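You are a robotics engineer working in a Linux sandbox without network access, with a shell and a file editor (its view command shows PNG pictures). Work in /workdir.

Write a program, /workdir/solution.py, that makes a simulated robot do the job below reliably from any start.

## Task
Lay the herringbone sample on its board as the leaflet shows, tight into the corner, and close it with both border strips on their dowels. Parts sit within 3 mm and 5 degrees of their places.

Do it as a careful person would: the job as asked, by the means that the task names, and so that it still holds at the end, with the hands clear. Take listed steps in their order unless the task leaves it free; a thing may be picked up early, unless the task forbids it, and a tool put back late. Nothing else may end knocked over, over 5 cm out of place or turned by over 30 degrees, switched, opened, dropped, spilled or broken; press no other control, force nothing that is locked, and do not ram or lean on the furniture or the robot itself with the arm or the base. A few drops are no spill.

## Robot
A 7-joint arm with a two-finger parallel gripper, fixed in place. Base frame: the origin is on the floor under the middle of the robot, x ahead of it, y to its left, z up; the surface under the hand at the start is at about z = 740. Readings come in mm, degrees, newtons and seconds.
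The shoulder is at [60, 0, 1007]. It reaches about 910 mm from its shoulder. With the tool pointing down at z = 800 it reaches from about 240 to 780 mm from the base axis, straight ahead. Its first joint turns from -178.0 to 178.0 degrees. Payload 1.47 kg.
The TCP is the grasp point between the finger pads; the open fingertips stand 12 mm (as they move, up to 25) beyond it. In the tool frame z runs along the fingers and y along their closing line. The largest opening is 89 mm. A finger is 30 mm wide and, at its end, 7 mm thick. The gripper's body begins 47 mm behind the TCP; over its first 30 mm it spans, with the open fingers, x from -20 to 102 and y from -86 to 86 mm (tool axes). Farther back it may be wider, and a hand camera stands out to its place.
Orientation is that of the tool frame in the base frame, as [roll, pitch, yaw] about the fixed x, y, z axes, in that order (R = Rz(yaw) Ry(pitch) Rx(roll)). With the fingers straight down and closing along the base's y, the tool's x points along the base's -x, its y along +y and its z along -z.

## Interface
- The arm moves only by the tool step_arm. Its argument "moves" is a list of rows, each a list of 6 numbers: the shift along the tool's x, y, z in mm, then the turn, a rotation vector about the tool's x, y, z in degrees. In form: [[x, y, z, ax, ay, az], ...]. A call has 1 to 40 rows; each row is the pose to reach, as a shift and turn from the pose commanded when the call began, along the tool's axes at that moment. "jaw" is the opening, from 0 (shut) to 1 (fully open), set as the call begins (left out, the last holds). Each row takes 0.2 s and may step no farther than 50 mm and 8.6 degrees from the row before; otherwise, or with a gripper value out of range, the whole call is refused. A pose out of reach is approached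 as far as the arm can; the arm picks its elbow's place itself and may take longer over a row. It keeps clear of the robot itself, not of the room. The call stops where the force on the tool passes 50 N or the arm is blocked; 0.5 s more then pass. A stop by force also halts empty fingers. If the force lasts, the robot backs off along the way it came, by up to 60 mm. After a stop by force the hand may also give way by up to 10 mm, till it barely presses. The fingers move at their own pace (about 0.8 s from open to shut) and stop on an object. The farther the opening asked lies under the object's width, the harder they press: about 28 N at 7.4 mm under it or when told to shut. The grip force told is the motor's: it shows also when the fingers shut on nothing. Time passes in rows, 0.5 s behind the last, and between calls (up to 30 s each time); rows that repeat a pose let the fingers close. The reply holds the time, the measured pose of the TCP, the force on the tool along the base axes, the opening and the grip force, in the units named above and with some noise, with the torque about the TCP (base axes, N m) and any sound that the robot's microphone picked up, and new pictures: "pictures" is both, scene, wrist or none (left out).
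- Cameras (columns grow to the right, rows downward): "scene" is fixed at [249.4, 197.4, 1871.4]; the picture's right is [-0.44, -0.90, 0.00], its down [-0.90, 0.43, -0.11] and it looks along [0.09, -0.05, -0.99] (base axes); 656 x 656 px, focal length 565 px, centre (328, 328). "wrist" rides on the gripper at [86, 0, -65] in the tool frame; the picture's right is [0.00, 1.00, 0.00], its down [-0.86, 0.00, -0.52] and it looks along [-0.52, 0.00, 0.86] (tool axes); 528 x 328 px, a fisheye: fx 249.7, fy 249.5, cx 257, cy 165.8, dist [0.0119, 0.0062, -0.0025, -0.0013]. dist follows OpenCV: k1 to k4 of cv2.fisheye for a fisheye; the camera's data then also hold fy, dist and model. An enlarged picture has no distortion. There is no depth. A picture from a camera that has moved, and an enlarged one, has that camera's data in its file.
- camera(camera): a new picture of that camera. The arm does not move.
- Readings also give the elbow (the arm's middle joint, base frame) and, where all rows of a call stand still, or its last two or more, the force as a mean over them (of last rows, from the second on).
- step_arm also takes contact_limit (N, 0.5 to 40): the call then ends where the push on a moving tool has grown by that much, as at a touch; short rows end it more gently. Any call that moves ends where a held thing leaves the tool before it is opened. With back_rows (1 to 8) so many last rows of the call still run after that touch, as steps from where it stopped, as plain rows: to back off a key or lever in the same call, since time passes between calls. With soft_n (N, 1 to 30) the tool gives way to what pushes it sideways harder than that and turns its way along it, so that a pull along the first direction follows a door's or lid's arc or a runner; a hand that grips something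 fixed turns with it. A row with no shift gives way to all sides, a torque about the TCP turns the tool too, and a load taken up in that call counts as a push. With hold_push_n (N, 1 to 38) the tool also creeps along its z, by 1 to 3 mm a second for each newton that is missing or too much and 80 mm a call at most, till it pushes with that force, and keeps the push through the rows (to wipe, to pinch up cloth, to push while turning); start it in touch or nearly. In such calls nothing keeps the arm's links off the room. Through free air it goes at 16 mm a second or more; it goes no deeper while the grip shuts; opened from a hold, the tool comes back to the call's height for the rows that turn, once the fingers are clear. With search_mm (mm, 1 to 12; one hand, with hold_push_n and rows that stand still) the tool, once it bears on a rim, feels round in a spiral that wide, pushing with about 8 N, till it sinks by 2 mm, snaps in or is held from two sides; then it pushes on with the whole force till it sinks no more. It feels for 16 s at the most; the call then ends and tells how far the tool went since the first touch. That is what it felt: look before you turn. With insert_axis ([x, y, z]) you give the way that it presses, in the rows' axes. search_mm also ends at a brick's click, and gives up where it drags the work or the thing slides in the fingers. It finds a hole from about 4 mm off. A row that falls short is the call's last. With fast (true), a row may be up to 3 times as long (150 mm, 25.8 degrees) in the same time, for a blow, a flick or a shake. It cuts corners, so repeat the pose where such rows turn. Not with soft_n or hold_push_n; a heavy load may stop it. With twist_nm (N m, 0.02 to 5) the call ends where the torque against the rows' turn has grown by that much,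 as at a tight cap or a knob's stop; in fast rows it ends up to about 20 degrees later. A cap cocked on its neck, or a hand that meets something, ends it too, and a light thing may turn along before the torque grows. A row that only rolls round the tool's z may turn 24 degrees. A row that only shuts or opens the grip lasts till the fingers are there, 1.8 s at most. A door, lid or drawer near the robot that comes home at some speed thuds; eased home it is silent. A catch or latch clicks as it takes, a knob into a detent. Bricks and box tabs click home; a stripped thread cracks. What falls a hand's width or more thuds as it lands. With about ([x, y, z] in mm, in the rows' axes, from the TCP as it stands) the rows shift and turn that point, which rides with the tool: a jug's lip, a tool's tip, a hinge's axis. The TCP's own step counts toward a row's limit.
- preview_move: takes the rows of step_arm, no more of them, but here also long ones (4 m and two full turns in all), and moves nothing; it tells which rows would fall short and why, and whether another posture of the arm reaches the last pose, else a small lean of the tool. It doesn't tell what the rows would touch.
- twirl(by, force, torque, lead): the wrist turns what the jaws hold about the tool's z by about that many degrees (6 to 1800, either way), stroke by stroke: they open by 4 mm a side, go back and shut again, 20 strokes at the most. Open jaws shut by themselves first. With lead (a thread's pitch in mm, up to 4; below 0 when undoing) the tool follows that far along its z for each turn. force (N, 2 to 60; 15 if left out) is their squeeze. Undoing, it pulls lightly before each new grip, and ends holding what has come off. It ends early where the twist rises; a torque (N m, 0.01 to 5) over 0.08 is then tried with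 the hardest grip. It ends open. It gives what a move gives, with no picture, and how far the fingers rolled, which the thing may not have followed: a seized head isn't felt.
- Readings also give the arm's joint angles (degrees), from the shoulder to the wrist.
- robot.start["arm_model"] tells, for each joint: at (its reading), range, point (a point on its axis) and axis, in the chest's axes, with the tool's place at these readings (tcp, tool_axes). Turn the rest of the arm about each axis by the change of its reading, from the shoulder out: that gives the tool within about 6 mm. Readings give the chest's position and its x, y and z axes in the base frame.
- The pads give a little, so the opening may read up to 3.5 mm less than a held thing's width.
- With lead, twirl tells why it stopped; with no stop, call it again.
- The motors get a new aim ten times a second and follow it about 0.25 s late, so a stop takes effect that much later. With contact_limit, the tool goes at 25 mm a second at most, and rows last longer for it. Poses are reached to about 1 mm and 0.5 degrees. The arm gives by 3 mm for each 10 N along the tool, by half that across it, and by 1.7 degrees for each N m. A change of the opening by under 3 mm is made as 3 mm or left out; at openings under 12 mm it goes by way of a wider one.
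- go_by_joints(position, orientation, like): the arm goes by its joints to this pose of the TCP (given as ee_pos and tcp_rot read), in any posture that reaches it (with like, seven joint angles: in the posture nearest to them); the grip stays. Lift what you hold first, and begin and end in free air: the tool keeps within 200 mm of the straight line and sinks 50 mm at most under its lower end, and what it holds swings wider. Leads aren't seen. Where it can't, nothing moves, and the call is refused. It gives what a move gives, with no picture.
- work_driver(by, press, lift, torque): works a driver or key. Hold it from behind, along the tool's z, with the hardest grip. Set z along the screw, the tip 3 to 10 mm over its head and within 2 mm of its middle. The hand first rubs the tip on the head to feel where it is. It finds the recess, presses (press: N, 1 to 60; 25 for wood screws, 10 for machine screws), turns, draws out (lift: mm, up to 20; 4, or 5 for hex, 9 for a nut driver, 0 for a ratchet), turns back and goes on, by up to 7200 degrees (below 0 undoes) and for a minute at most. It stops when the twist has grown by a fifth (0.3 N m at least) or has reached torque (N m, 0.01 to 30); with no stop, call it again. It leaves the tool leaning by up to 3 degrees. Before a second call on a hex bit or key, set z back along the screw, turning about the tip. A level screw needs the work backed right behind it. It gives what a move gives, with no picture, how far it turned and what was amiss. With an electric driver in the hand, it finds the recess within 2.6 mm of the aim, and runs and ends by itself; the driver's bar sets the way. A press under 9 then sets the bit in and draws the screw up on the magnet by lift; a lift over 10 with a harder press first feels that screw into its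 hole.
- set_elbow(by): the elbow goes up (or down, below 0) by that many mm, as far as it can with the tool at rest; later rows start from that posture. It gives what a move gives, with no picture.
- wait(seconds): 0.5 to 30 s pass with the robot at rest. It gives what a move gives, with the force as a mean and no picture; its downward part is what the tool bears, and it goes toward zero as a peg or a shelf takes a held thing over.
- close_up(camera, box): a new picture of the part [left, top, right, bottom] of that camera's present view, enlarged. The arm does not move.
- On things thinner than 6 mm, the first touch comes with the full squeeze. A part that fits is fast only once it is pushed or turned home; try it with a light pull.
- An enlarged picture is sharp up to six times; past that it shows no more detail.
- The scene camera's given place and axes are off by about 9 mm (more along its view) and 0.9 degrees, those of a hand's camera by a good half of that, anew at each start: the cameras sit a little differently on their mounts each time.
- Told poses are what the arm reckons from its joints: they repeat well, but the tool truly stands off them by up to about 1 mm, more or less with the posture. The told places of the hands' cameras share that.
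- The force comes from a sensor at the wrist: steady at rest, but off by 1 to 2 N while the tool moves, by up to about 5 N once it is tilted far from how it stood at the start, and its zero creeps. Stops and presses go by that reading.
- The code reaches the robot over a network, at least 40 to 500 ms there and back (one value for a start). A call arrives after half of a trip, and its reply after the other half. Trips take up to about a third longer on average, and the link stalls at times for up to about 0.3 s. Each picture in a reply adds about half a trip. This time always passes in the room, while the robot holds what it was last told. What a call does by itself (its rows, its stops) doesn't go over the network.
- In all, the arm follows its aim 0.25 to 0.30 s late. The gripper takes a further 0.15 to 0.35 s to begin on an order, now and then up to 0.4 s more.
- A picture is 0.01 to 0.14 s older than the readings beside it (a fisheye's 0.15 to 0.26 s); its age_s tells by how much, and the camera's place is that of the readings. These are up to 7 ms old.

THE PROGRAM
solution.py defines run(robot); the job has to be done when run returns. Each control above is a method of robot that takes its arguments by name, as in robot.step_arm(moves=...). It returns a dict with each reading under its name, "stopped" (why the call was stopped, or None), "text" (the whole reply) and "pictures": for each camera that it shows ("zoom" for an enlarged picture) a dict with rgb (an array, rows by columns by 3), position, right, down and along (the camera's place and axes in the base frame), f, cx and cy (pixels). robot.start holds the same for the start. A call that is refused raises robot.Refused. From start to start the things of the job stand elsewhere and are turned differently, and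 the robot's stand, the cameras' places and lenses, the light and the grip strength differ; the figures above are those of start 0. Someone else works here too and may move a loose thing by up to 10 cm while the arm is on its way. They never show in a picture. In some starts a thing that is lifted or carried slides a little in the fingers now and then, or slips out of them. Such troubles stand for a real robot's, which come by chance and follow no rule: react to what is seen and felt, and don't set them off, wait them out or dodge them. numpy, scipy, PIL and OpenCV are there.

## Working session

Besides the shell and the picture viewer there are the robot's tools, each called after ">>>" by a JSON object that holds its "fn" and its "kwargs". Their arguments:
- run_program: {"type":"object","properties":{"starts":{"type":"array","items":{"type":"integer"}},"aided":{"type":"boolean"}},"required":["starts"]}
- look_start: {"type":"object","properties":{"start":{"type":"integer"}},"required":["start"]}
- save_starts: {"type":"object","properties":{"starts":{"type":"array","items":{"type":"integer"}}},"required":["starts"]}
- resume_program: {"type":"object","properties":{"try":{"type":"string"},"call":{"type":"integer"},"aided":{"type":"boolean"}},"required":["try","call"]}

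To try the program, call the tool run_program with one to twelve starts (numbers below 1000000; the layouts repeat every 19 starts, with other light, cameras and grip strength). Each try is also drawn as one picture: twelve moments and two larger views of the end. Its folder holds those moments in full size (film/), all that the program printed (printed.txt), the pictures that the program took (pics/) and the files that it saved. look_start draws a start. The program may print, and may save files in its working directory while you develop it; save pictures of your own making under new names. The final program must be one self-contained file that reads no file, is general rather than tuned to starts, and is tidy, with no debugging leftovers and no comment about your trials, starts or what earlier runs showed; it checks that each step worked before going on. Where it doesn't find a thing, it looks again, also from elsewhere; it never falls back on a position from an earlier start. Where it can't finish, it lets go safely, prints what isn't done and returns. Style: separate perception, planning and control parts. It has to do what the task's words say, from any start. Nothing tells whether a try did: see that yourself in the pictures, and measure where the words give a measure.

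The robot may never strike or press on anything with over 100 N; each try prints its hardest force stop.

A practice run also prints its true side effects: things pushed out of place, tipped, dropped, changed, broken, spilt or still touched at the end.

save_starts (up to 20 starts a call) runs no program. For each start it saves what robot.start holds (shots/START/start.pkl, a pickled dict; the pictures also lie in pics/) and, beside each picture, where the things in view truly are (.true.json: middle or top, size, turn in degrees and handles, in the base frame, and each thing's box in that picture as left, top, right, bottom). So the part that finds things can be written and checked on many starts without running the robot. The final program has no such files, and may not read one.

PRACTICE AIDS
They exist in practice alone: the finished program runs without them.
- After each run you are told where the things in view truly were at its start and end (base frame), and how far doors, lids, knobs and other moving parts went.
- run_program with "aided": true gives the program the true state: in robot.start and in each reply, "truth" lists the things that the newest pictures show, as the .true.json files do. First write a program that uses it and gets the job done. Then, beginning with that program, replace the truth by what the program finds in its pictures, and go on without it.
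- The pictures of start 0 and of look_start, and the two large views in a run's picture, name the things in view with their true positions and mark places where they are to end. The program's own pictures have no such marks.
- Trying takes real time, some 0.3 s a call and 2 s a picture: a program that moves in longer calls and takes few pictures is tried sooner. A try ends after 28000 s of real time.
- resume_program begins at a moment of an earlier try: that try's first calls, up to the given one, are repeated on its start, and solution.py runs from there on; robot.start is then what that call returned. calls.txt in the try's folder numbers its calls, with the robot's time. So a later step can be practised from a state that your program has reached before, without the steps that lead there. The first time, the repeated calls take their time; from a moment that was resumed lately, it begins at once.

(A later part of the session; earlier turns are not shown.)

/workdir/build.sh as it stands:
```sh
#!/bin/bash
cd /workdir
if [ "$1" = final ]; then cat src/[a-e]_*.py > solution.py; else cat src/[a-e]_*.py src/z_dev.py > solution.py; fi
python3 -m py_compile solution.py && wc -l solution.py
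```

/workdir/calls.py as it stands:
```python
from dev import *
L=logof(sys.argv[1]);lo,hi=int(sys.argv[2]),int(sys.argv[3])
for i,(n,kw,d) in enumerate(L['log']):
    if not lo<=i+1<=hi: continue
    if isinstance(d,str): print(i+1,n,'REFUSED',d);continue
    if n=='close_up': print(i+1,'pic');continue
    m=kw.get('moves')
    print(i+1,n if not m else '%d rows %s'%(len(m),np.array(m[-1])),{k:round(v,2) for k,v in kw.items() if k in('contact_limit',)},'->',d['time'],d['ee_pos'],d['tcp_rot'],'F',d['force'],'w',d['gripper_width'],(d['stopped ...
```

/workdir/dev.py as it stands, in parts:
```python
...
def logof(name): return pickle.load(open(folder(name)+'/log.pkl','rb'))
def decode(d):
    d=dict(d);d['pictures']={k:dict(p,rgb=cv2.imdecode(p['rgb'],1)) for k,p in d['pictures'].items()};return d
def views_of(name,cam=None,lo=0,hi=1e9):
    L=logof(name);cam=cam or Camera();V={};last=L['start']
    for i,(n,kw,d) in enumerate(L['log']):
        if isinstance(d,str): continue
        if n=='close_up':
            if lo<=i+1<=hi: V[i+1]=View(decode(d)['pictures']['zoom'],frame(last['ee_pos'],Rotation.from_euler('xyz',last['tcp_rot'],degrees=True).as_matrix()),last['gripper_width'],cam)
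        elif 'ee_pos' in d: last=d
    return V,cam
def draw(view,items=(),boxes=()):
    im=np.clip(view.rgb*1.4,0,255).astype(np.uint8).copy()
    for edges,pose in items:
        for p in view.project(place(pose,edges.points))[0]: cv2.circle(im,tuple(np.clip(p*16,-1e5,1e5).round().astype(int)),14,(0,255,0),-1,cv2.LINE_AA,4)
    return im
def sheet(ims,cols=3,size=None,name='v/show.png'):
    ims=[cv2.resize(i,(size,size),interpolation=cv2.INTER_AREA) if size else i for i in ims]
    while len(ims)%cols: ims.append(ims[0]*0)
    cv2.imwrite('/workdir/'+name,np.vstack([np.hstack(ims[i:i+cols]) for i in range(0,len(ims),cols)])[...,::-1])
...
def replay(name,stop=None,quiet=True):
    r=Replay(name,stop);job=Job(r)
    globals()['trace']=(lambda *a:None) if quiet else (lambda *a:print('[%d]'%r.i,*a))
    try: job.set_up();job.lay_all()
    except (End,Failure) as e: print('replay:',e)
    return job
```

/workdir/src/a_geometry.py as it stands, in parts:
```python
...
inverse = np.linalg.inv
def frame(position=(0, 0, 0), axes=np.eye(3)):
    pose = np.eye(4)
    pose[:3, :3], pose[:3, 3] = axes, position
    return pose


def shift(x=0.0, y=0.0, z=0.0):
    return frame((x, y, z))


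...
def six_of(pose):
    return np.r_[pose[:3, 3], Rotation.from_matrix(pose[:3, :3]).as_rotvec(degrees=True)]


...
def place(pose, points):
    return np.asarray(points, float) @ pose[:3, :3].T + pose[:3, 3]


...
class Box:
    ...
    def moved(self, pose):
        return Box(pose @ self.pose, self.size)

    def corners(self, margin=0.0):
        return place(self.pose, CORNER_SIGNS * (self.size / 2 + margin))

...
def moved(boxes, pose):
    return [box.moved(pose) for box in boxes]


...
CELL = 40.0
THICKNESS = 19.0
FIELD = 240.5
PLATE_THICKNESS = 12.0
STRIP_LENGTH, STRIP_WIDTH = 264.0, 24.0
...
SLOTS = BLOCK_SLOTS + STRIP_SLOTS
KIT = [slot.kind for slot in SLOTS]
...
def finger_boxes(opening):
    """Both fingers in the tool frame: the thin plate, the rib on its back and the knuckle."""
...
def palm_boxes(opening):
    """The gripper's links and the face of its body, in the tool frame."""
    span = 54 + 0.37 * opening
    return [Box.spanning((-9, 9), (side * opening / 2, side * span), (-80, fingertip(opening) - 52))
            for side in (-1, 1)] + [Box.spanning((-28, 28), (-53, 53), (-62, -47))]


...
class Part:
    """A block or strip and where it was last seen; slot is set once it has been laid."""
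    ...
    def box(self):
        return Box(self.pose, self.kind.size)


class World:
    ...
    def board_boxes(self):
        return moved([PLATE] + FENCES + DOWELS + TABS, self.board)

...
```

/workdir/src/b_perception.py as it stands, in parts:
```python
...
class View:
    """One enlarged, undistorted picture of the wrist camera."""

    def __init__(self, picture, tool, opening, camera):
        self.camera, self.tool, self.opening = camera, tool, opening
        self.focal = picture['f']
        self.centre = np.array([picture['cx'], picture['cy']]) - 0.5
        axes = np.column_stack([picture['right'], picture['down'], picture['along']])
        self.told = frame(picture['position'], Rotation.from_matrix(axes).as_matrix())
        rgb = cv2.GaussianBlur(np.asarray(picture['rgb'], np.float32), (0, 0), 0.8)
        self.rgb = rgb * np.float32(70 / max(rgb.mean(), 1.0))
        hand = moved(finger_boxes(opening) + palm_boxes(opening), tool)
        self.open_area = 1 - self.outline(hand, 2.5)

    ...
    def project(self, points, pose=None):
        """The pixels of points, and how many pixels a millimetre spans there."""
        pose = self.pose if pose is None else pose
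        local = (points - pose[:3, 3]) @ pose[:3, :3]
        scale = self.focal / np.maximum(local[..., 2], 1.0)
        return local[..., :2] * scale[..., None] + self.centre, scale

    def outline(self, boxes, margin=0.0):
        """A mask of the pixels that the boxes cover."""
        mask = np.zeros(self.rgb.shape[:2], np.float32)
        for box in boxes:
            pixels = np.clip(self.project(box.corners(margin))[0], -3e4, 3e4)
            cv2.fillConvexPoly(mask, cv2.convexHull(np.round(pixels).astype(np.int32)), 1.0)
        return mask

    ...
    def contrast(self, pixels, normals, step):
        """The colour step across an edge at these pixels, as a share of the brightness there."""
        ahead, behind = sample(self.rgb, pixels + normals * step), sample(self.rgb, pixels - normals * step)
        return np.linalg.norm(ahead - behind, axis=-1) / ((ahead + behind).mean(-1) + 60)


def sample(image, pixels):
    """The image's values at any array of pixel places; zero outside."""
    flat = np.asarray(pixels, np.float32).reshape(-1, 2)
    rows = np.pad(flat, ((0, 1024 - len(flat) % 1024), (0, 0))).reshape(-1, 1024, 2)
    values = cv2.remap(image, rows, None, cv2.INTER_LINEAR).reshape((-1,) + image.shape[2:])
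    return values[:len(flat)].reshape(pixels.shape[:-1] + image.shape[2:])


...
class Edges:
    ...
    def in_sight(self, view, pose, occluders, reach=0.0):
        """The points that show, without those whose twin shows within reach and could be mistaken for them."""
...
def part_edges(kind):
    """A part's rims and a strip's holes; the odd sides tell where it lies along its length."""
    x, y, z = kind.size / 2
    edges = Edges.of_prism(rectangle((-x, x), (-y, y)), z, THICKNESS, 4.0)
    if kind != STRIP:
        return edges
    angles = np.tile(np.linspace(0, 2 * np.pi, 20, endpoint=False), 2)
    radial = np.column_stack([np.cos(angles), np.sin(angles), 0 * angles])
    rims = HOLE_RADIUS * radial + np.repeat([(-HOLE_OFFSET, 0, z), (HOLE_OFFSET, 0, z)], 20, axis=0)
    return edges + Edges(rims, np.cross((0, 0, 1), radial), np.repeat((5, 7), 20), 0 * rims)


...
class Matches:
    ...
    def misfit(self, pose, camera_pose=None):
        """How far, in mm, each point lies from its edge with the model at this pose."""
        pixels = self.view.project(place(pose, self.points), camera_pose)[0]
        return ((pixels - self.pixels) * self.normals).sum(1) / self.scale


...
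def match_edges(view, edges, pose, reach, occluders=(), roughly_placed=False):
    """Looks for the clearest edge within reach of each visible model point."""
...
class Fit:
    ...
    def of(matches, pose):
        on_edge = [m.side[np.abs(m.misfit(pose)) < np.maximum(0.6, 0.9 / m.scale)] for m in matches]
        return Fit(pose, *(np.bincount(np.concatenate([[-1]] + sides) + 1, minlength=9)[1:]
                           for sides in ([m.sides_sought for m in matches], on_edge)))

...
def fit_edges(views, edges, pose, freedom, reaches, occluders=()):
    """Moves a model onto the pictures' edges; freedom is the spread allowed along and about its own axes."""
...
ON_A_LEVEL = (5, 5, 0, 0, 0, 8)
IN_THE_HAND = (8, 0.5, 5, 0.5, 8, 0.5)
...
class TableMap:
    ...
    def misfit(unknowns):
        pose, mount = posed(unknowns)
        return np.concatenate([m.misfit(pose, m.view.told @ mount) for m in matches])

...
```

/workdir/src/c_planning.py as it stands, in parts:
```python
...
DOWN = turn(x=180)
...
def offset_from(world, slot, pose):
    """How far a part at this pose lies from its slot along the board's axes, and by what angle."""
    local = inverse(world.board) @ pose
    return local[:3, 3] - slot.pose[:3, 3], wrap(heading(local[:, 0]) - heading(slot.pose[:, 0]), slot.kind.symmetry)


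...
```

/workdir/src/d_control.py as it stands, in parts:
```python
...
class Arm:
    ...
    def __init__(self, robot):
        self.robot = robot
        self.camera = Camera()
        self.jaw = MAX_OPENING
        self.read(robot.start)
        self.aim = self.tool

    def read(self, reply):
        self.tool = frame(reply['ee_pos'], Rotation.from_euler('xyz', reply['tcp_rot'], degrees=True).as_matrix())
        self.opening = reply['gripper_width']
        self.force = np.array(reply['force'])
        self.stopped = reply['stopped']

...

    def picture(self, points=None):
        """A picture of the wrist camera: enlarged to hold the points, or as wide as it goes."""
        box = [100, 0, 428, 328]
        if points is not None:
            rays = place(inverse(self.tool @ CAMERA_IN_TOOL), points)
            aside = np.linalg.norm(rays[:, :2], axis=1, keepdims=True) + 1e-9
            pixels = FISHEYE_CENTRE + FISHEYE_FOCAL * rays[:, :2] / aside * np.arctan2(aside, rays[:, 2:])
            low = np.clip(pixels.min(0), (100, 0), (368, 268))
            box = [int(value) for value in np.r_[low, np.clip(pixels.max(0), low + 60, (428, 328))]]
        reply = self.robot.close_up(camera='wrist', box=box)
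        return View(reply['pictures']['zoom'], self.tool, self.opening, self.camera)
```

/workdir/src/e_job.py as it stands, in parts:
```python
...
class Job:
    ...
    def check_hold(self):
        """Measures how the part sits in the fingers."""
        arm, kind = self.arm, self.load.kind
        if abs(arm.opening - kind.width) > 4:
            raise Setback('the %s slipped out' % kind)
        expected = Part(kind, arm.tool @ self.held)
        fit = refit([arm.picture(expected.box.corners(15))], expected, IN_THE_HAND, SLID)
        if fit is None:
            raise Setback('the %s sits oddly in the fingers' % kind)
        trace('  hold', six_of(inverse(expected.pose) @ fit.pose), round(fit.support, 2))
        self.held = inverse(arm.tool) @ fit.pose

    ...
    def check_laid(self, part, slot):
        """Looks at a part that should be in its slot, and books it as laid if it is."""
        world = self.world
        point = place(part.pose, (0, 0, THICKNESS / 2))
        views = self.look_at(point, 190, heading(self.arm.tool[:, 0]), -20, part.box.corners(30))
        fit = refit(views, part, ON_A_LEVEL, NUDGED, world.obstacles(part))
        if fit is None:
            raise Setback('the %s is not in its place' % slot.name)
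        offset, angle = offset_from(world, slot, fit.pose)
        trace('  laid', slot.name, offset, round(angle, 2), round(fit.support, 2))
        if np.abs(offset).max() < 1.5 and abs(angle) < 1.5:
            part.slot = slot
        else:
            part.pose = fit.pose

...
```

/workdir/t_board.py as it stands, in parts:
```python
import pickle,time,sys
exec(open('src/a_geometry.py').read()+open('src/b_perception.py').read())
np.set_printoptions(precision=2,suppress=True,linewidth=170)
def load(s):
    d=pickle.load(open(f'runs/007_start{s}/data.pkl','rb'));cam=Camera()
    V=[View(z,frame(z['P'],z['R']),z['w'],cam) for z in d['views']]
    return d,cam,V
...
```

```bash
cd /workdir && cat runs/011_start0/trace.txt; cat > t1.py <<'EOF'
from dev import *
job=replay('011_start0',21);w=job.world
V,cam=views_of('011_start0',job.arm.camera,21);print(list(V));V=list(V.values())
ims=[draw(v) for v in V]
ims[2]=draw(V[2],[(part_edges(SLOTS[0].kind),w.board@SLOTS[0].pose)])
ims[5]=draw(V[5],[(part_edges(SLOTS[1].kind),w.board@SLOTS[1].pose)])
sheet(ims,3)
p=Part(SLOTS[1].kind,w.board@SLOTS[1].pose)
f=fit_edges(V[5:],part_edges(p.kind),p.pose,ON_A_LEVEL,(5,3,1.5),w.board_boxes()+[Box(w.board@SLOTS[0].pose,p.kind.size)]);print(f.hits,f.sought,offset_from(w,SLOTS[1],f.pose))
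EOF
python3 t1.py
```

```text
[14] leaflet [721.  64. 740.   0.   0.   2.]
[21] board [574.5 150.3 752. ] 179.99 0.83 [-2.7 -0.5  9.9  0.3 -0.1 -0.3]
[21] leaflet [718.  70. 740.   0.   0.   2.]
[21] missing []
[21] long oak block at row 1, column 1 1
[21]   pick long oak block [487.5 226.9 749.5] cost 0.0 [484.   28.  770.1  -0.1   0.    0. ]
[23]   sight long oak block [-0.4  0.8  0.3] 1.0
[29]   hold [-0.1 -0.2 -1.4 -0.1  0.5  0.1] 1.0
[31]   down True -1.0 [ 0.1 -0.   1.   0.   0.1 -0.1]
[32] long oak block at row 1, column 1 2
[38]   push False False 0.3 [-0.2  0.1 -0.3] 0.0 [79.5  0.   0. ]
[42]   push True True 0.6 [ 0.1 -0.9 -0.3] 0.0 [88.2  0.   0. ]
[46]   push True True 1.3 [-0.8  0.2 -0.1] 0.0 [78.9  0.   0. ]
[50]   laid long oak block at row 1, column 1 [-0.5 -0.5  0. ] 0.07 1.0
[50] long walnut block at row 2, column 1 1
[50]   pick long walnut block [ 378.4 -365.6  749.5] cost 0.0 [484.8 -48.9 770.1 -42.3   0.    0. ]
[54]   sight long walnut block [ 0.2 -0.4 -0. ] 0.89
[61]   hold [ 0.9 -0.5 -1.   0.1 -0.5 -0.1] 0.98
[63]   down True -0.5 [ 0.1  0.1  0.5 -0.1  0.2 -0.1]
[64] long walnut block at row 2, column 1 2
[70]   push False False 0.2 [-0.2 -0.2 -0.4] 0.0 [-13.1   0.    0. ]
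[74]   push True True 1.5 [-0.8  0.  -0.3] 0.0 [-20.8   0.    0. ]
[78]   push True True 0.9 [-0.2 -0.7  0. ] 0.0 [-13.2   0.    0. ]
[82] Taking stock again: the long walnut block at row 2, column 1 is not in its place.
[82] Not finished: setback.
replay: end
[21, 23, 29, 50, 54, 61, 82]
[26  1 26 20  0  0  0  0] [47 15 60 20  0  0  0  0] (array([-0.5, -0.5,  0. ]), np.float64(-0.2207084500697789))
```

View /workdir/v/show.png

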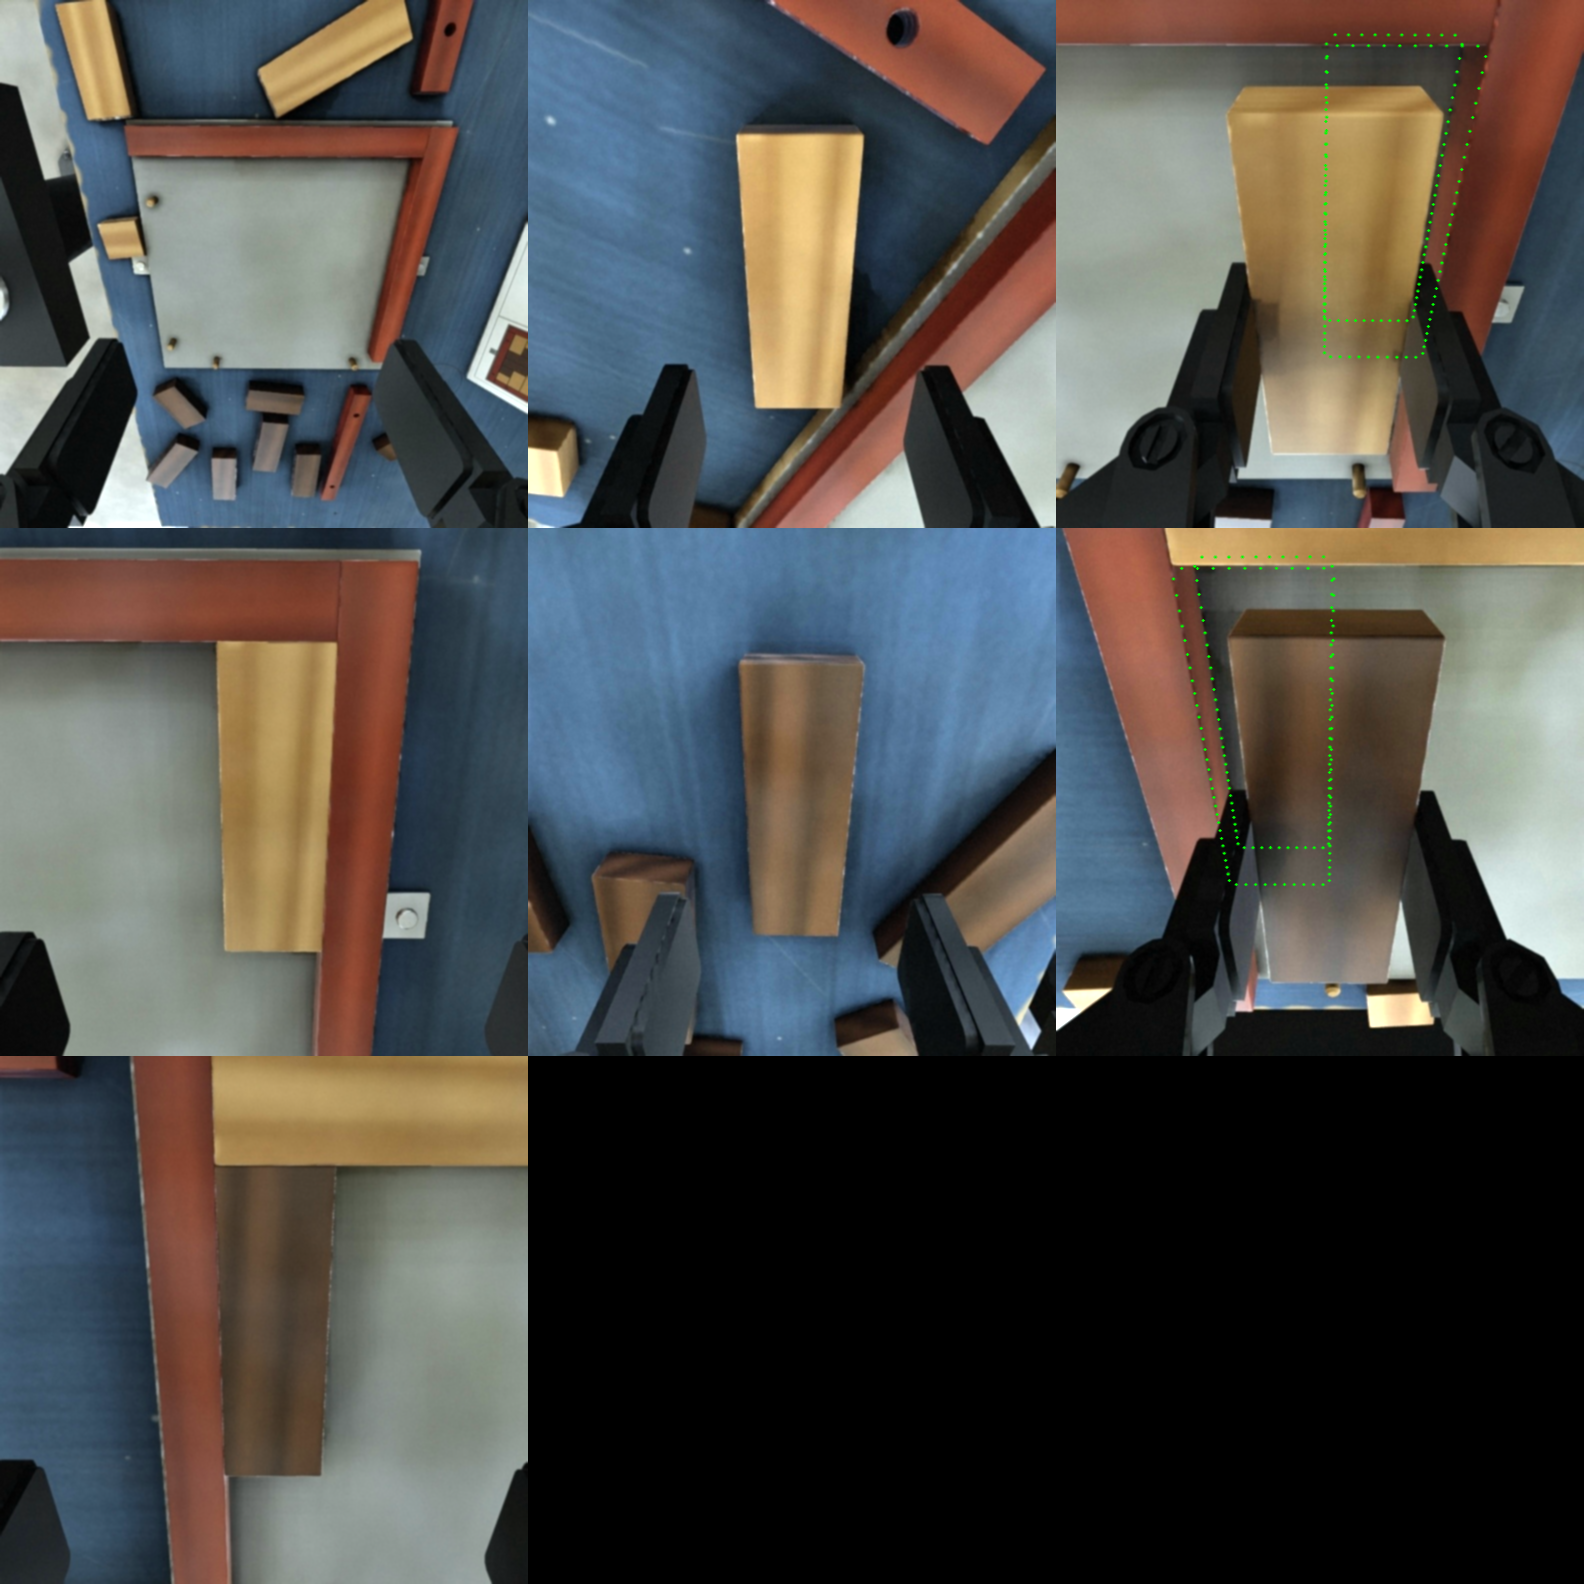

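```bash
cd /workdir && cat > t1.py <<'EOF'
from dev import *
job=replay('011_start0',21);w=job.world
V,cam=views_of('011_start0',job.arm.camera,82);V=list(V.values())
p=Part(SLOTS[1].kind,w.board@SLOTS[1].pose);occ=w.board_boxes()+[Box(w.board@SLOTS[0].pose,p.kind.size)]
f=fit_edges(V,part_edges(p.kind),p.pose,ON_A_LEVEL,(5,3,1.5),occ);print(f.hits,f.sought,offset_from(w,SLOTS[1],f.pose))
m=match_edges(V[0],part_edges(p.kind),f.pose,1.5,occ);np.set_printoptions(precision=2)
for s in (-1,0,1,2,3): print(s,m.misfit(f.pose)[m.side==s])
print(V[0].focal,m.scale.mean())
EOF
python3 t1.py
```

```text
replay: end
[11  1 18 10  0  0  0  0] [30 10 30 10  0  0  0  0] (array([-0.4, -0.3,  0. ]), np.float64(-0.19036265476626113))
-1 []
0 [-0.36 -0.09 -0.14 -0.37  0.11 -0.68 -0.43  0.26 -0.8  -0.79 -0.01 -0.97 -0.94 -0.65 -1.23 -1.03 -1.06 -0.58 -0.36 -1.1  -1.   -1.1  -0.63 -1.14 -1.15 -0.97 -0.7  -0.37
 -1.02 -1.15]
1 [-1.16 -0.46 -1.13 -1.14 -1.14 -1.07 -0.98 -1.07 -1.18 -1.1 ]
2 [-0.2  -0.27 -0.37 -0.35 -0.44 -0.48 -0.38 -0.2  -0.54 -0.41 -0.48 -0.51  1.2  -0.67 -0.55 -0.72 -0.69 -0.55 -0.51 -0.68 -0.64 -0.72  0.16 -0.62 -0.74 -0.81 -0.8  -0.05
 -0.77 -0.06]
3 [ 0.01 -0.02 -0.09 -0.15 -0.14 -0.03 -0.12 -0.21 -0.22 -0.21]
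494.3 2.7591173717445066
```

```bash
cd /workdir && python3 - <<'EOF'
s=open('src/b_perception.py').read()
s=s.replace('''        """The colour step across an edge at these pixels, as a share of the brightness there."""
        ahead, behind = sample(self.rgb, pixels + normals * step), sample(self.rgb, pixels - normals * step)
        return np.linalg.norm(ahead - behind, axis=-1) / ((ahead + behind).mean(-1) + 60)
''','''        """The colour step across an edge at these pixels, as a share of the brightness around them."""
        ahead, behind = sample(self.rgb, pixels + normals * step), sample(self.rgb, pixels - normals * step)
        return np.linalg.norm(ahead - behind, axis=-1) / (2 * sample(self.brightness, pixels) + 60)
''')
s=s.replace('''        hand = moved(finger''','''        self.brightness = cv2.GaussianBlur(self.rgb.mean(2), (0, 0), 12)
        hand = moved(finger''')
open('src/b_perception.py','w').write(s)
EOF
cat > t1.py <<'EOF'
from dev import *
job=replay('011_start0',21);w=job.world;np.set_printoptions(precision=2);print(six_of(w.board),six_of(job.arm.camera.mount))
V,cam=views_of('011_start0',job.arm.camera,22)
def sides(v,kind,pose,occ=(),fr=ON_A_LEVEL):
    f=fit_edges([v],part_edges(kind),pose,fr,(5,3,1.5),occ);m=match_edges(v,part_edges(kind),f.pose,1.5,occ)
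    e=[np.median(m.misfit(f.pose)[m.side==s]) for s in range(4)]
    print(kind,'width',round(e[0]+e[2],2),'length',round(e[1]+e[3],2),round(f.support,2),six_of(inverse(pose)@f.pose))
for i,k in ((23,0),(54,1)):
    p=min(w.parts,key=lambda p:np.linalg.norm(p.box.centre-V[i].tool[:3,3]));sides(V[i],p.kind,p.pose)
for i,k in ((50,0),(82,1)): sides(V[i],KIT[k],w.board@SLOTS[k].pose,w.board_boxes()+[Box(w.board@SLOTS[0].pose,KIT[0].size)]*k)
for i,k in ((29,0),(61,1)): sides(V[i],KIT[k],V[i].tool@shift(z=20.6)@DOWN);sides(V[i],KIT[k],V[i].tool@shift(z=20.6)@DOWN,fr=IN_THE_HAND)
EOF
python3 t1.py
```

```text
replay: end
[ 574.51  150.47  752.     -0.     -0.   -179.99] [-2.64 -0.62  9.29  0.3  -0.14 -0.32]
long oak block width -0.16 length -0.02 1.0 [-0.21  0.24  0.    0.    0.    0.28]
long walnut block width -0.32 length 0.63 0.86 [ 0.49 -0.36  0.    0.    0.   -0.04]
long oak block width -0.45 length -0.36 1.0 [-0.42  0.45  0.    0.    0.    0.04]
long walnut block width -1.18 length -0.85 0.59 [-0.7  -0.31  0.    0.    0.   -0.18]
long oak block width -0.33 length 0.57 0.92 [ 0.49 -0.15  0.    0.   -0.    0.19]
long oak block width -0.11 length -0.03 1.0 [ 0.34 -0.15 -0.13  0.09  0.54  0.14]
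long walnut block width -0.94 length -0.68 0.78 [-0.36  0.83  0.   -0.    0.   -0.19]
long walnut block width -0.24 length -0.14 0.98 [-0.91  0.45 -1.17 -0.05  0.38 -0.08]
```

```bash
cd /workdir && cat >> t1.py <<'EOF'
v=V[82];pose=w.board@SLOTS[1].pose
L=logof('011_start0');raw=decode(L['log'][81][2])['pictures']['zoom']['rgb']
for name,c,n in (('right',(0,20,9.5),(0,1,0)),('near',(60,0,9.5),(1,0,0)),('far',(-60,0,9.5),(1,0,0)),('left',(0,-20,9.5),(0,1,0))):
    t=np.cross(n,(0,0,1));pts=np.array([[np.array(c)+np.array(n)*d+t*a for a in np.linspace(-12,12,25)] for d in np.arange(-3,3.1,.333)])
    prof=sample(raw.astype(np.float32),v.project(place(pose,pts))[0]).mean(1)
    print(name,prof[:,1].round().astype(int),prof[:,0].round().astype(int))
EOF
python3 t1.py | tail -4
```

```text
right [45 44 44 44 44 44 47 56 63 57 53 55 58 61 62 63 63 64 65] [56 56 56 55 55 54 56 63 66 57 52 53 55 57 59 59 60 60 61]
near [47 47 47 47 55 67 77 78 77 76 76 76 76 76 77 78 78 79 79] [58 56 55 54 60 70 78 77 75 73 72 72 71 72 73 74 75 75 75]
far [87 88 88 89 89 89 87 73 45 36 42 44 45 45 45 45 45 45 46] [110 110 111 112 111 109 105  88  58  46  52  55  56  56  56  56  56  56  56]
left [46 45 45 44 44 43 43 43 44 47 48 41 36 36 36 36 36 37 37] [80 79 78 77 76 76 75 74 70 68 65 53 45 44 43 43 43 44 44]
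```

```bash
cd /workdir && python3 - <<'EOF'
s=open('src/b_perception.py').read()
s=s.replace("np.maximum(0.6, 0.9 / m.scale)","np.maximum(0.9, 0.9 / m.scale)")
s=s.replace('''    x, y, z = kind.size / 2
    edges = Edges''','''    x, y, z = kind.size / 2 - (EASED_EDGE, EASED_EDGE, 0)
    edges = Edges''')
open('src/b_perception.py','w').write(s)
s=open('src/a_geometry.py').read()
s=s.replace("THICKNESS = 19.0\n","THICKNESS = 19.0\nEASED_EDGE = 0.2\n",1)
open('src/a_geometry.py','w').write(s)
EOF
./build.sh
```

```text
1541 solution.py
```

>>> {"fn": "run_program", "kwargs": {"starts": [0]}}

```text
start 0: the program ran to its end; ended at 169 s after 90 calls; force stops 0; side effects: hb walnut1 is still touched; picture: runs/012_start0/film.png
truly, at the start (base frame, mm): long oak block middle [303.0, 451.0, 749.0], turned -78.0 degrees; square walnut block middle [655.0, -148.0, 749.0], turned -81.0 degrees; long walnut block middle [292.0, -330.0, 749.0], turned 58.0 degrees; long oak block middle [378.0, 414.0, 749.0], turned -88.0 degrees; square oak block middle [283.0, 65.0, 749.0], turned -174.0 degrees; short walnut block middle [457.0, -178.0, 749.0], turned -8.0 degrees; long walnut block middle [379.0, -366.0, 749.0], turned -91.0 degrees; long oak block middle [489.0, 428.0, 749.0], turned -110.0 degrees; short oak block middle [290.0, 221.0, 749.0], turned 95.0 degrees; long walnut block middle [454.0, -281.0, 749.0], turned 83.0 degrees; long walnut block middle [518.0, -355.0, 749.0], turned -89.0 degrees; long oak block middle [488.0, 228.0, 749.0], turned -152.0 degrees; short walnut block middle [320.0, -191.0, 749.0], turned -59.0 degrees; short oak block middle [648.0, 331.0, 749.0], turned 108.0 degrees; square walnut block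 middle [651.0, -284.0, 749.0], turned 137.0 degrees; square oak block middle [327.0, 305.0, 749.0], turned 16.0 degrees
truly, at the end (base frame, mm): long oak block middle [303.0, 451.0, 749.0], turned -78.0 degrees; square walnut block middle [655.0, -148.0, 749.0], turned -81.0 degrees; long walnut block middle [292.0, -330.0, 749.0], turned 58.0 degrees; long oak block middle [378.0, 414.0, 749.0], turned -88.0 degrees; square oak block middle [283.0, 65.0, 749.0], turned -174.0 degrees; short walnut block middle [457.0, -178.0, 749.0], turned -8.0 degrees; long walnut block middle [476.0, 131.0, 761.0], turned 0.0 degrees; long oak block middle [489.0, 428.0, 749.0], turned -110.0 degrees; short oak block middle [290.0, 221.0, 749.0], turned 95.0 degrees; long walnut block middle [454.0, -281.0, 749.0], turned 83.0 degrees; long walnut block middle [518.0, -355.0, 749.0], turned -89.0 degrees; long oak block middle [556.0, 91.0, 761.0], turned -90.0 degrees; short walnut block middle [320.0, -191.0, 749.0], turned -59.0 degrees; short oak block middle [648.0, 331.0, 749.0], turned 108.0 degrees; square walnut block middle [550.0, -9.0, 873.0], turned 180.0 degrees; square oak block middle [327.0, 305.0, 749.0], turned 16.0 degrees
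Taking stock again: the square walnut block sits oddly in the fingers.
Not finished: setback.
calls 90 cpu 9
```

```bash
cd /workdir && tail -6 runs/012_start0/trace.txt; cat > t1.py <<'EOF'
from dev import *
job=replay('012_start0');w=job.world
V,cam=views_of('012_start0',job.arm.camera,83);V=list(V.values())
k=job.load.kind;pose=job.arm.tool@job.held
f=fit_edges(V[-1:],part_edges(k),pose,IN_THE_HAND,(5,3,1.5));print(f.hits,f.sought,six_of(inverse(pose)@f.pose))
e=part_edges(k).in_sight(V[-1],f.pose,(),1.5)
im=draw(V[-1],[(e,f.pose)]);im2=(draw(V[-1])*(0.5+0.5*V[-1].open_area[...,None])).astype(np.uint8)
sheet([draw(V[0]),im,im2],3)
EOF
python3 t1.py
```

```text
[81]   laid long walnut block at row 2, column 1 [-1.4 -0.5  0. ] 0.04 1.0
[81] square walnut block at row 1, column 4 1
[81]   pick square walnut block [ 650.5 -282.8  749.5] cost 0.0 [654.8 -25.6 770.1 -16.7   0.    0. ]
[83]   sight square walnut block [-0.3  0.4 -0.4] 1.0
[89] Taking stock again: the square walnut block sits oddly in the fingers.
[89] Not finished: setback.
Taking stock again: the square walnut block sits oddly in the fingers.
replay: setback
[0 9 0 7 0 0 0 0] [0 9 0 7 0 0 0 0] [ 0.8  0.  -0.8  0.   0.3 -0. ]
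```

View /workdir/v/show.png

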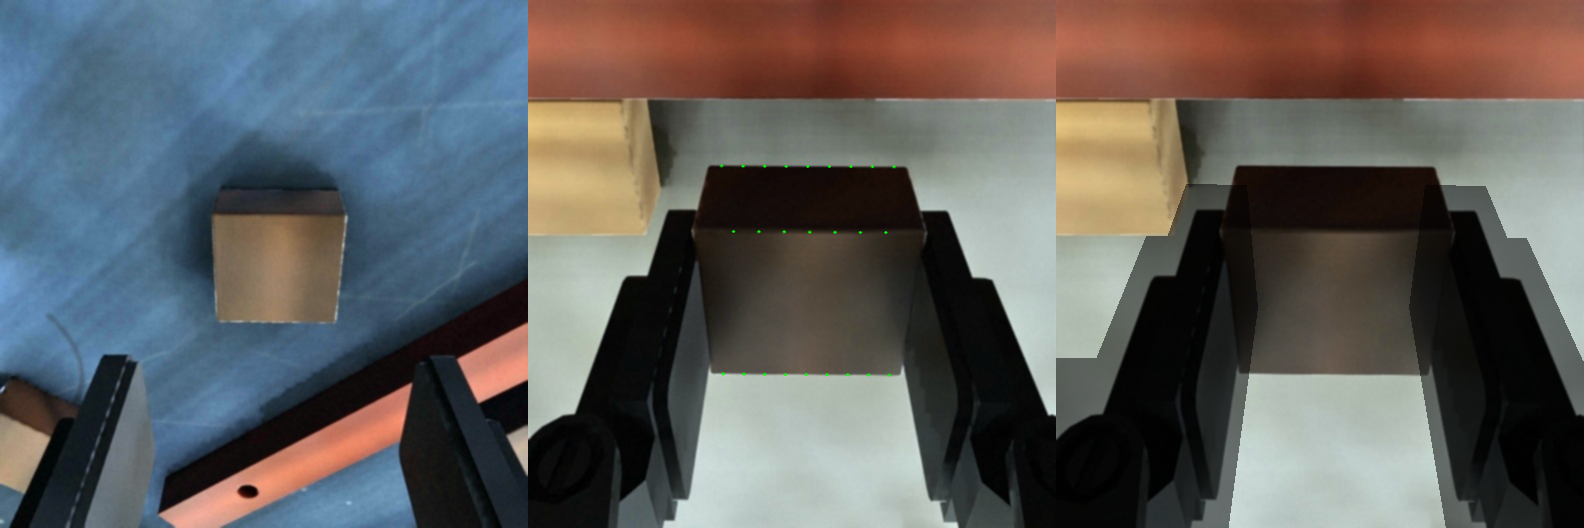

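```bash
cd /workdir && python3 - <<'EOF'
s=open('src/d_control.py').read()
s=s.replace('''        return View(reply['pictures']['zoom'], self.tool, self.opening, self.camera)''','''        rim_between_jaws = 11 if self.jaw == 0 and self.opening > 10 else 0
        return View(reply['pictures']['zoom'], self.tool, self.opening + rim_between_jaws, self.camera)''')
open('src/d_control.py','w').write(s)
s=open('src/e_job.py').read()
s=s.replace("if np.abs(offset).max() < 1.5 and abs(angle) < 1.5:","if offset.max() < 1.8 and offset.min() > -3 and abs(angle) < 1.5:")
open('src/e_job.py','w').write(s)
EOF
./build.sh; cat > t1.py <<'EOF'
from dev import *
job=replay('012_start0',quiet=False)
EOF
python3 t1.py | tail -3
```

```text
1542 solution.py
[83]   sight square walnut block [-0.4  0.5 -0.7] 1.0
Taking stock again: the square walnut block sits oddly in the fingers.
replay: setback
```

>>> {"fn": "run_program", "kwargs": {"starts": [0]}}

```text
start 0: the program ran to its end; ended at 168 s after 90 calls; force stops 0; side effects: hb walnut1 is still touched; picture: runs/013_start0/film.png
truly, at the start (base frame, mm): long oak block middle [303.0, 451.0, 749.0], turned -78.0 degrees; square walnut block middle [655.0, -148.0, 749.0], turned -81.0 degrees; long walnut block middle [292.0, -330.0, 749.0], turned 58.0 degrees; long oak block middle [378.0, 414.0, 749.0], turned -88.0 degrees; square oak block middle [283.0, 65.0, 749.0], turned -174.0 degrees; short walnut block middle [457.0, -178.0, 749.0], turned -8.0 degrees; long walnut block middle [379.0, -366.0, 749.0], turned -91.0 degrees; long oak block middle [489.0, 428.0, 749.0], turned -110.0 degrees; short oak block middle [290.0, 221.0, 749.0], turned 95.0 degrees; long walnut block middle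 [454.0, -281.0, 749.0], turned 83.0 degrees; long walnut block middle [518.0, -355.0, 749.0], turned -89.0 degrees; long oak block middle [488.0, 228.0, 749.0], turned -152.0 degrees; short walnut block middle [320.0, -191.0, 749.0], turned -59.0 degrees; short oak block middle [648.0, 331.0, 749.0], turned 108.0 degrees; square walnut block middle [651.0, -284.0, 749.0], turned 137.0 degrees; square oak block middle [327.0, 305.0, 749.0], turned 16.0 degrees
truly, at the end (base frame, mm): long oak block middle [303.0, 451.0, 749.0], turned -78.0 degrees; square walnut block middle [655.0, -148.0, 749.0], turned -81.0 degrees; long walnut block middle [292.0, -330.0, 749.0], turned 58.0 degrees; long oak block middle [378.0, 414.0, 749.0], turned -88.0 degrees; square oak block middle [283.0, 65.0, 749.0], turned -174.0 degrees; short walnut block middle [457.0, -178.0, 749.0], turned -8.0 degrees; long walnut block middle [476.0, 131.0, 761.0], turned 0.0 degrees; long oak block middle [489.0, 428.0, 749.0], turned -110.0 degrees; short oak block middle [290.0, 221.0, 749.0], turned 95.0 degrees; long walnut block middle [454.0, -281.0, 749.0], turned 83.0 degrees; long walnut block middle [518.0, -355.0, 749.0], turned -89.0 degrees; long oak block middle [556.0, 90.0, 761.0], turned -90.0 degrees; short walnut block middle [320.0, -191.0, 749.0], turned -59.0 degrees; short oak block middle [648.0, 331.0, 749.0], turned 108.0 degrees; square walnut block middle [550.0, -9.0, 877.0], turned 180.0 degrees; square oak block middle [327.0, 305.0, 749.0], turned 16.0 degrees
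Taking stock again: the square walnut block sits oddly in the fingers.
Not finished: setback.
calls 90 cpu 8
```

```bash
cd /workdir && cat > t1.py <<'EOF'
from dev import *
job=replay('013_start0');w=job.world
V,cam=views_of('013_start0',job.arm.camera,85);v=list(V.values())[-1]
L=logof('013_start0');d=[d for n,k,d in L['log'] if n=='close_up'][-1]
v=View(decode(d)['pictures']['zoom'],v.tool,v.opening+11,cam)
k=job.load.kind;pose=job.arm.tool@job.held
f=fit_edges([v],part_edges(k),pose,IN_THE_HAND,(5,3,1.5));print(f.hits,f.sought,six_of(inverse(pose)@f.pose))
m=match_edges(v,part_edges(k),f.pose,1.5);np.set_printoptions(precision=2)
for s in (-1,0,1,2,3): print(s,m.misfit(f.pose)[m.side==s])
EOF
python3 t1.py
```

```text
Taking stock again: the square walnut block sits oddly in the fingers.
replay: setback
[2 9 2 9 0 0 0 0] [2 9 2 9 0 0 0 0] [ 1.5  0.1 -1.6 -0.  -1.   0. ]
-1 [ 0.01  0.02 -0.   -0.01 -0.02  0.01  0.03  0.01  0.  ]
0 [ 0.   -0.18]
1 [ 0.02  0.04  0.04 -0.02  0.01  0.04  0.02 -0.06 -0.07]
2 [ 0.54 -0.32]
3 [ 0.09  0.12 -0.51 -0.51 -0.01 -0.11  0.03  0.17  0.15]
```

```bash
cd /workdir && python3 - <<'EOF'
s=open('src/d_control.py').read()
s=s.replace('''        rim_between_jaws = 11 if self.jaw == 0 and self.opening > 10 else 0
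        return View(reply['pictures']['zoom'], self.tool, self.opening + rim_between_jaws, self.camera)''','''        fingers = moved(finger_boxes(self.opening) + palm_boxes(self.opening), self.tool)
        return View(reply['pictures']['zoom'], self.camera, [] if of_load else fingers)''')
s=s.replace("def picture(self, points=None):","def picture(self, points=None, of_load=False):")
s=s.replace('''enlarged to hold the points, or as wide as it goes."""''','''enlarged to hold the points, or as wide as it goes.

        The fingers are masked out, except in a picture of the load, which shows whole between them.
        """''')
open('src/d_control.py','w').write(s)
s=open('src/b_perception.py').read()
s=s.replace('''    def __init__(self, picture, tool, opening, camera):
        self.camera, self.tool, self.opening = camera, tool, opening
''','''    def __init__(self, picture, camera, masked):
        self.camera = camera
''')
s=s.replace('''        hand = moved(finger_boxes(opening) + palm_boxes(opening), tool)
        self.open_area = 1 - self.outline(hand, 2.5)''','''        self.open_area = 1 - self.outline(masked, 2.5)''')
open('src/b_perception.py','w').write(s)
s=open('src/e_job.py').read()
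s=s.replace("arm.picture(expected.box.corners(15))","arm.picture(expected.box.corners(15), of_load=True)")
open('src/e_job.py','w').write(s)
s=open('dev.py').read()
s=s.replace('''            if lo<=i+1<=hi: V[i+1]=View(decode(d)['pictures']['zoom'],frame(last['ee_pos'],Rotation.from_euler('xyz',last['tcp_rot'],degrees=True).as_matrix()),last['gripper_width'],cam)''','''            if lo<=i+1<=hi:
                T=frame(last['ee_pos'],Rotation.from_euler('xyz',last['tcp_rot'],degrees=True).as_matrix());w=last['gripper_width']
                V[i+1]=v=View(decode(d)['pictures']['zoom'],cam,[] if last['grip_force']>10 and w>10 else moved(finger_boxes(w)+palm_boxes(w),T));v.tool=T;v.opening=w''')
open('dev.py','w').write(s)
EOF
./build.sh; cat > t1.py <<'EOF'
from dev import *
job=replay('013_start0',quiet=False)
EOF
python3 t1.py | grep -E 'hold|replay|Tak'
```

```text
1544 solution.py
[28]   hold [-0.  -0.3 -0.5 -0.   0.6  0.1] 0.96
[60]   hold [-0.3 -0.1  0.3 -0.  -0.3 -0.2] 0.93
[89]   hold [ 1.4  0.1 -1.5 -0.  -0.8  0. ] 0.97
replay: end
```

>>> {"fn": "run_program", "kwargs": {"starts": [0]}}

```text
start 0: the program ran to its end; ended at 261 s after 145 calls; force stops 0; side effects: none; picture: runs/014_start0/film.png
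truly, at the start (base frame, mm): long oak block middle [303.0, 451.0, 749.0], turned -78.0 degrees; square walnut block middle [655.0, -148.0, 749.0], turned -81.0 degrees; long walnut block middle [292.0, -330.0, 749.0], turned 58.0 degrees; long oak block middle [378.0, 414.0, 749.0], turned -88.0 degrees; square oak block middle [283.0, 65.0, 749.0], turned -174.0 degrees; short walnut block middle [457.0, -178.0, 749.0], turned -8.0 degrees; long walnut block middle [379.0, -366.0, 749.0], turned -91.0 degrees; long oak block middle [489.0, 428.0, 749.0], turned -110.0 degrees; short oak block middle [290.0, 221.0, 749.0], turned 95.0 degrees; long walnut block middle [454.0, -281.0, 749.0], turned 83.0 degrees; long walnut block middle [518.0, -355.0, 749.0], turned -89.0 degrees; long oak block middle [488.0, 228.0, 749.0], turned -152.0 degrees; short walnut block middle [320.0, -191.0, 749.0], turned -59.0 degrees; short oak block middle [648.0, 331.0, 749.0], turned 108.0 degrees; square walnut block middle [651.0, -284.0, 749.0], turned 137.0 degrees; square oak block middle [327.0, 305.0, 749.0], turned 16.0 degrees
truly, at the end (base frame, mm): long oak block middle [303.0, 451.0, 749.0], turned -78.0 degrees; square walnut block middle [655.0, -148.0, 749.0], turned -81.0 degrees; long walnut block middle [292.0, -330.0, 749.0], turned 58.0 degrees; long oak block middle [378.0, 414.0, 749.0], turned -88.0 degrees; square oak block middle [283.0, 65.0, 749.0], turned -174.0 degrees; short walnut block middle [457.0, -178.0, 749.0], turned -8.0 degrees; long walnut block middle [476.0, 131.0, 761.0], turned 0.0 degrees; long oak block middle [516.0, 51.0, 761.0], turned -90.0 degrees; short oak block middle [290.0, 221.0, 749.0], turned 95.0 degrees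; long walnut block middle [454.0, -281.0, 749.0], turned 83.0 degrees; long walnut block middle [518.0, -355.0, 749.0], turned -89.0 degrees; long oak block middle [556.0, 91.0, 761.0], turned -90.0 degrees; short walnut block middle [320.0, -191.0, 749.0], turned -59.0 degrees; short oak block middle [648.0, 331.0, 749.0], turned 108.0 degrees; square walnut block middle [556.0, 11.0, 761.0], turned -180.0 degrees; square oak block middle [377.0, 239.0, 749.0], turned 16.0 degrees
Taking stock again: the fingers missed the square oak block.
Not finished: setback.
calls 145 cpu 10
```

```bash
cd /workdir && ls src && tail -22 runs/014_start0/trace.txt && python3 calls.py 014_start0 138 145
```

```text
a_geometry.py
b_perception.py
c_planning.py
d_control.py
e_job.py
z_dev.py
[91]   down True -1.0 [ 0.2 -0.3  1.   0.1  0.   0.2]
[92] square walnut block at row 1, column 4 2
[98]   push False False -0.0 [-0.3  0.  -0.2] 0.0 [ 2.9 -0.   0. ]
[102]   push True True 0.8 [-1.1  0.   0.1] 0.0 [-1.1 -0.   0. ]
[106]   push True True 1.4 [ 0.  -0.8 -0.1] 0.0 [ 2.7 -0.   0. ]
[110]   laid square walnut block at row 1, column 4 [-0.1 -0.9  0. ] -0.04 1.0
[110] long oak block at row 2, column 2 1
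[110]   pick long oak block [488.7 428.2 749.5] cost 0.0 [605.9  45.  770.1  25.    0.    0. ]
[112]   sight long oak block [-0.3  0.1 -0. ] 1.0
[118]   hold [-0.6 -0.4 -0.4  0.1  0.4 -0.3] 0.96
[120]   down True -0.3 [ 0.1  0.2  0.3 -0.1 -0.3  0.3]
[121] long oak block at row 2, column 2 2
[127]   push False False 0.4 [-0.2 -0.1 -0.4] 0.0 [83.9  0.   0. ]
[131]   push True True 1.0 [ 0.1 -0.7 -0.2] 0.0 [93.1  0.   0. ]
[135]   push True True 1.8 [-0.5 -0.1  0. ] 0.0 [83.2  0.   0. ]
[139]   laid long oak block at row 2, column 2 [-1.  -0.4  0. ] 0.16 1.0
[139] square oak block at row 5, column 1 1
[139]   pick square oak block [326.6 304.8 749.5] cost 0.0 [404.9  48.8 770.1 -33.   -0.    0. ]
[141]   sight square oak block [-0.5  0.4  0.1] 1.0
[144] width 0.0
[144] Taking stock again: the fingers missed the square oak block.
[144] Not finished: setback.
138 4 rows [ -6.9  35.8 -57.8  -0.1  11.2   0.1] {} -> 249.1 [514.7, 43.4, 869.5] [179.9, -11.3, 89.8] F [0.2, 0.3, -0.1] w 88.9  
139 pic
140 21 rows [ 249.2 -189.    83.8   -7.2   -9.6   73.7] {} -> 254.3 [326.3, 305.1, 835.5] [180.0, -0.2, 16.1] F [-0.1, 0.1, -0.1] w 55.8  
141 pic
142 3 rows [-0.4  0.5 48.3 -0.  -0.  -0.1] {} -> 256.0 [327.1, 304.6, 786.4] [179.9, 0.0, 16.0] F [0.0, 0.1, -0.3] w 55.8  
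143 6 rows [-0.2  0.  16.7  0.  -0.   0. ] {'contact_limit': 6} -> 257.8 [326.0, 304.7, 769.7] [179.9, 0.0, 16.0] F [-0.1, 0.0, -0.4] w 55.8  
144 1 rows [ 0.  0.  0. -0.  0. -0.] {} -> 259.7 [326.1, 304.7, 769.9] [179.9, 0.0, 16.0] F [0.1, 0.0, -0.1] w 0.0  
145 3 rows [  0.   0. -80.  -0.   0.  -0.] {} -> 261.0 [326.0, 304.4, 850.4] [179.9, 0.0, 16.0] F [0.0, -0.1, -0.3] w 0.0  
```

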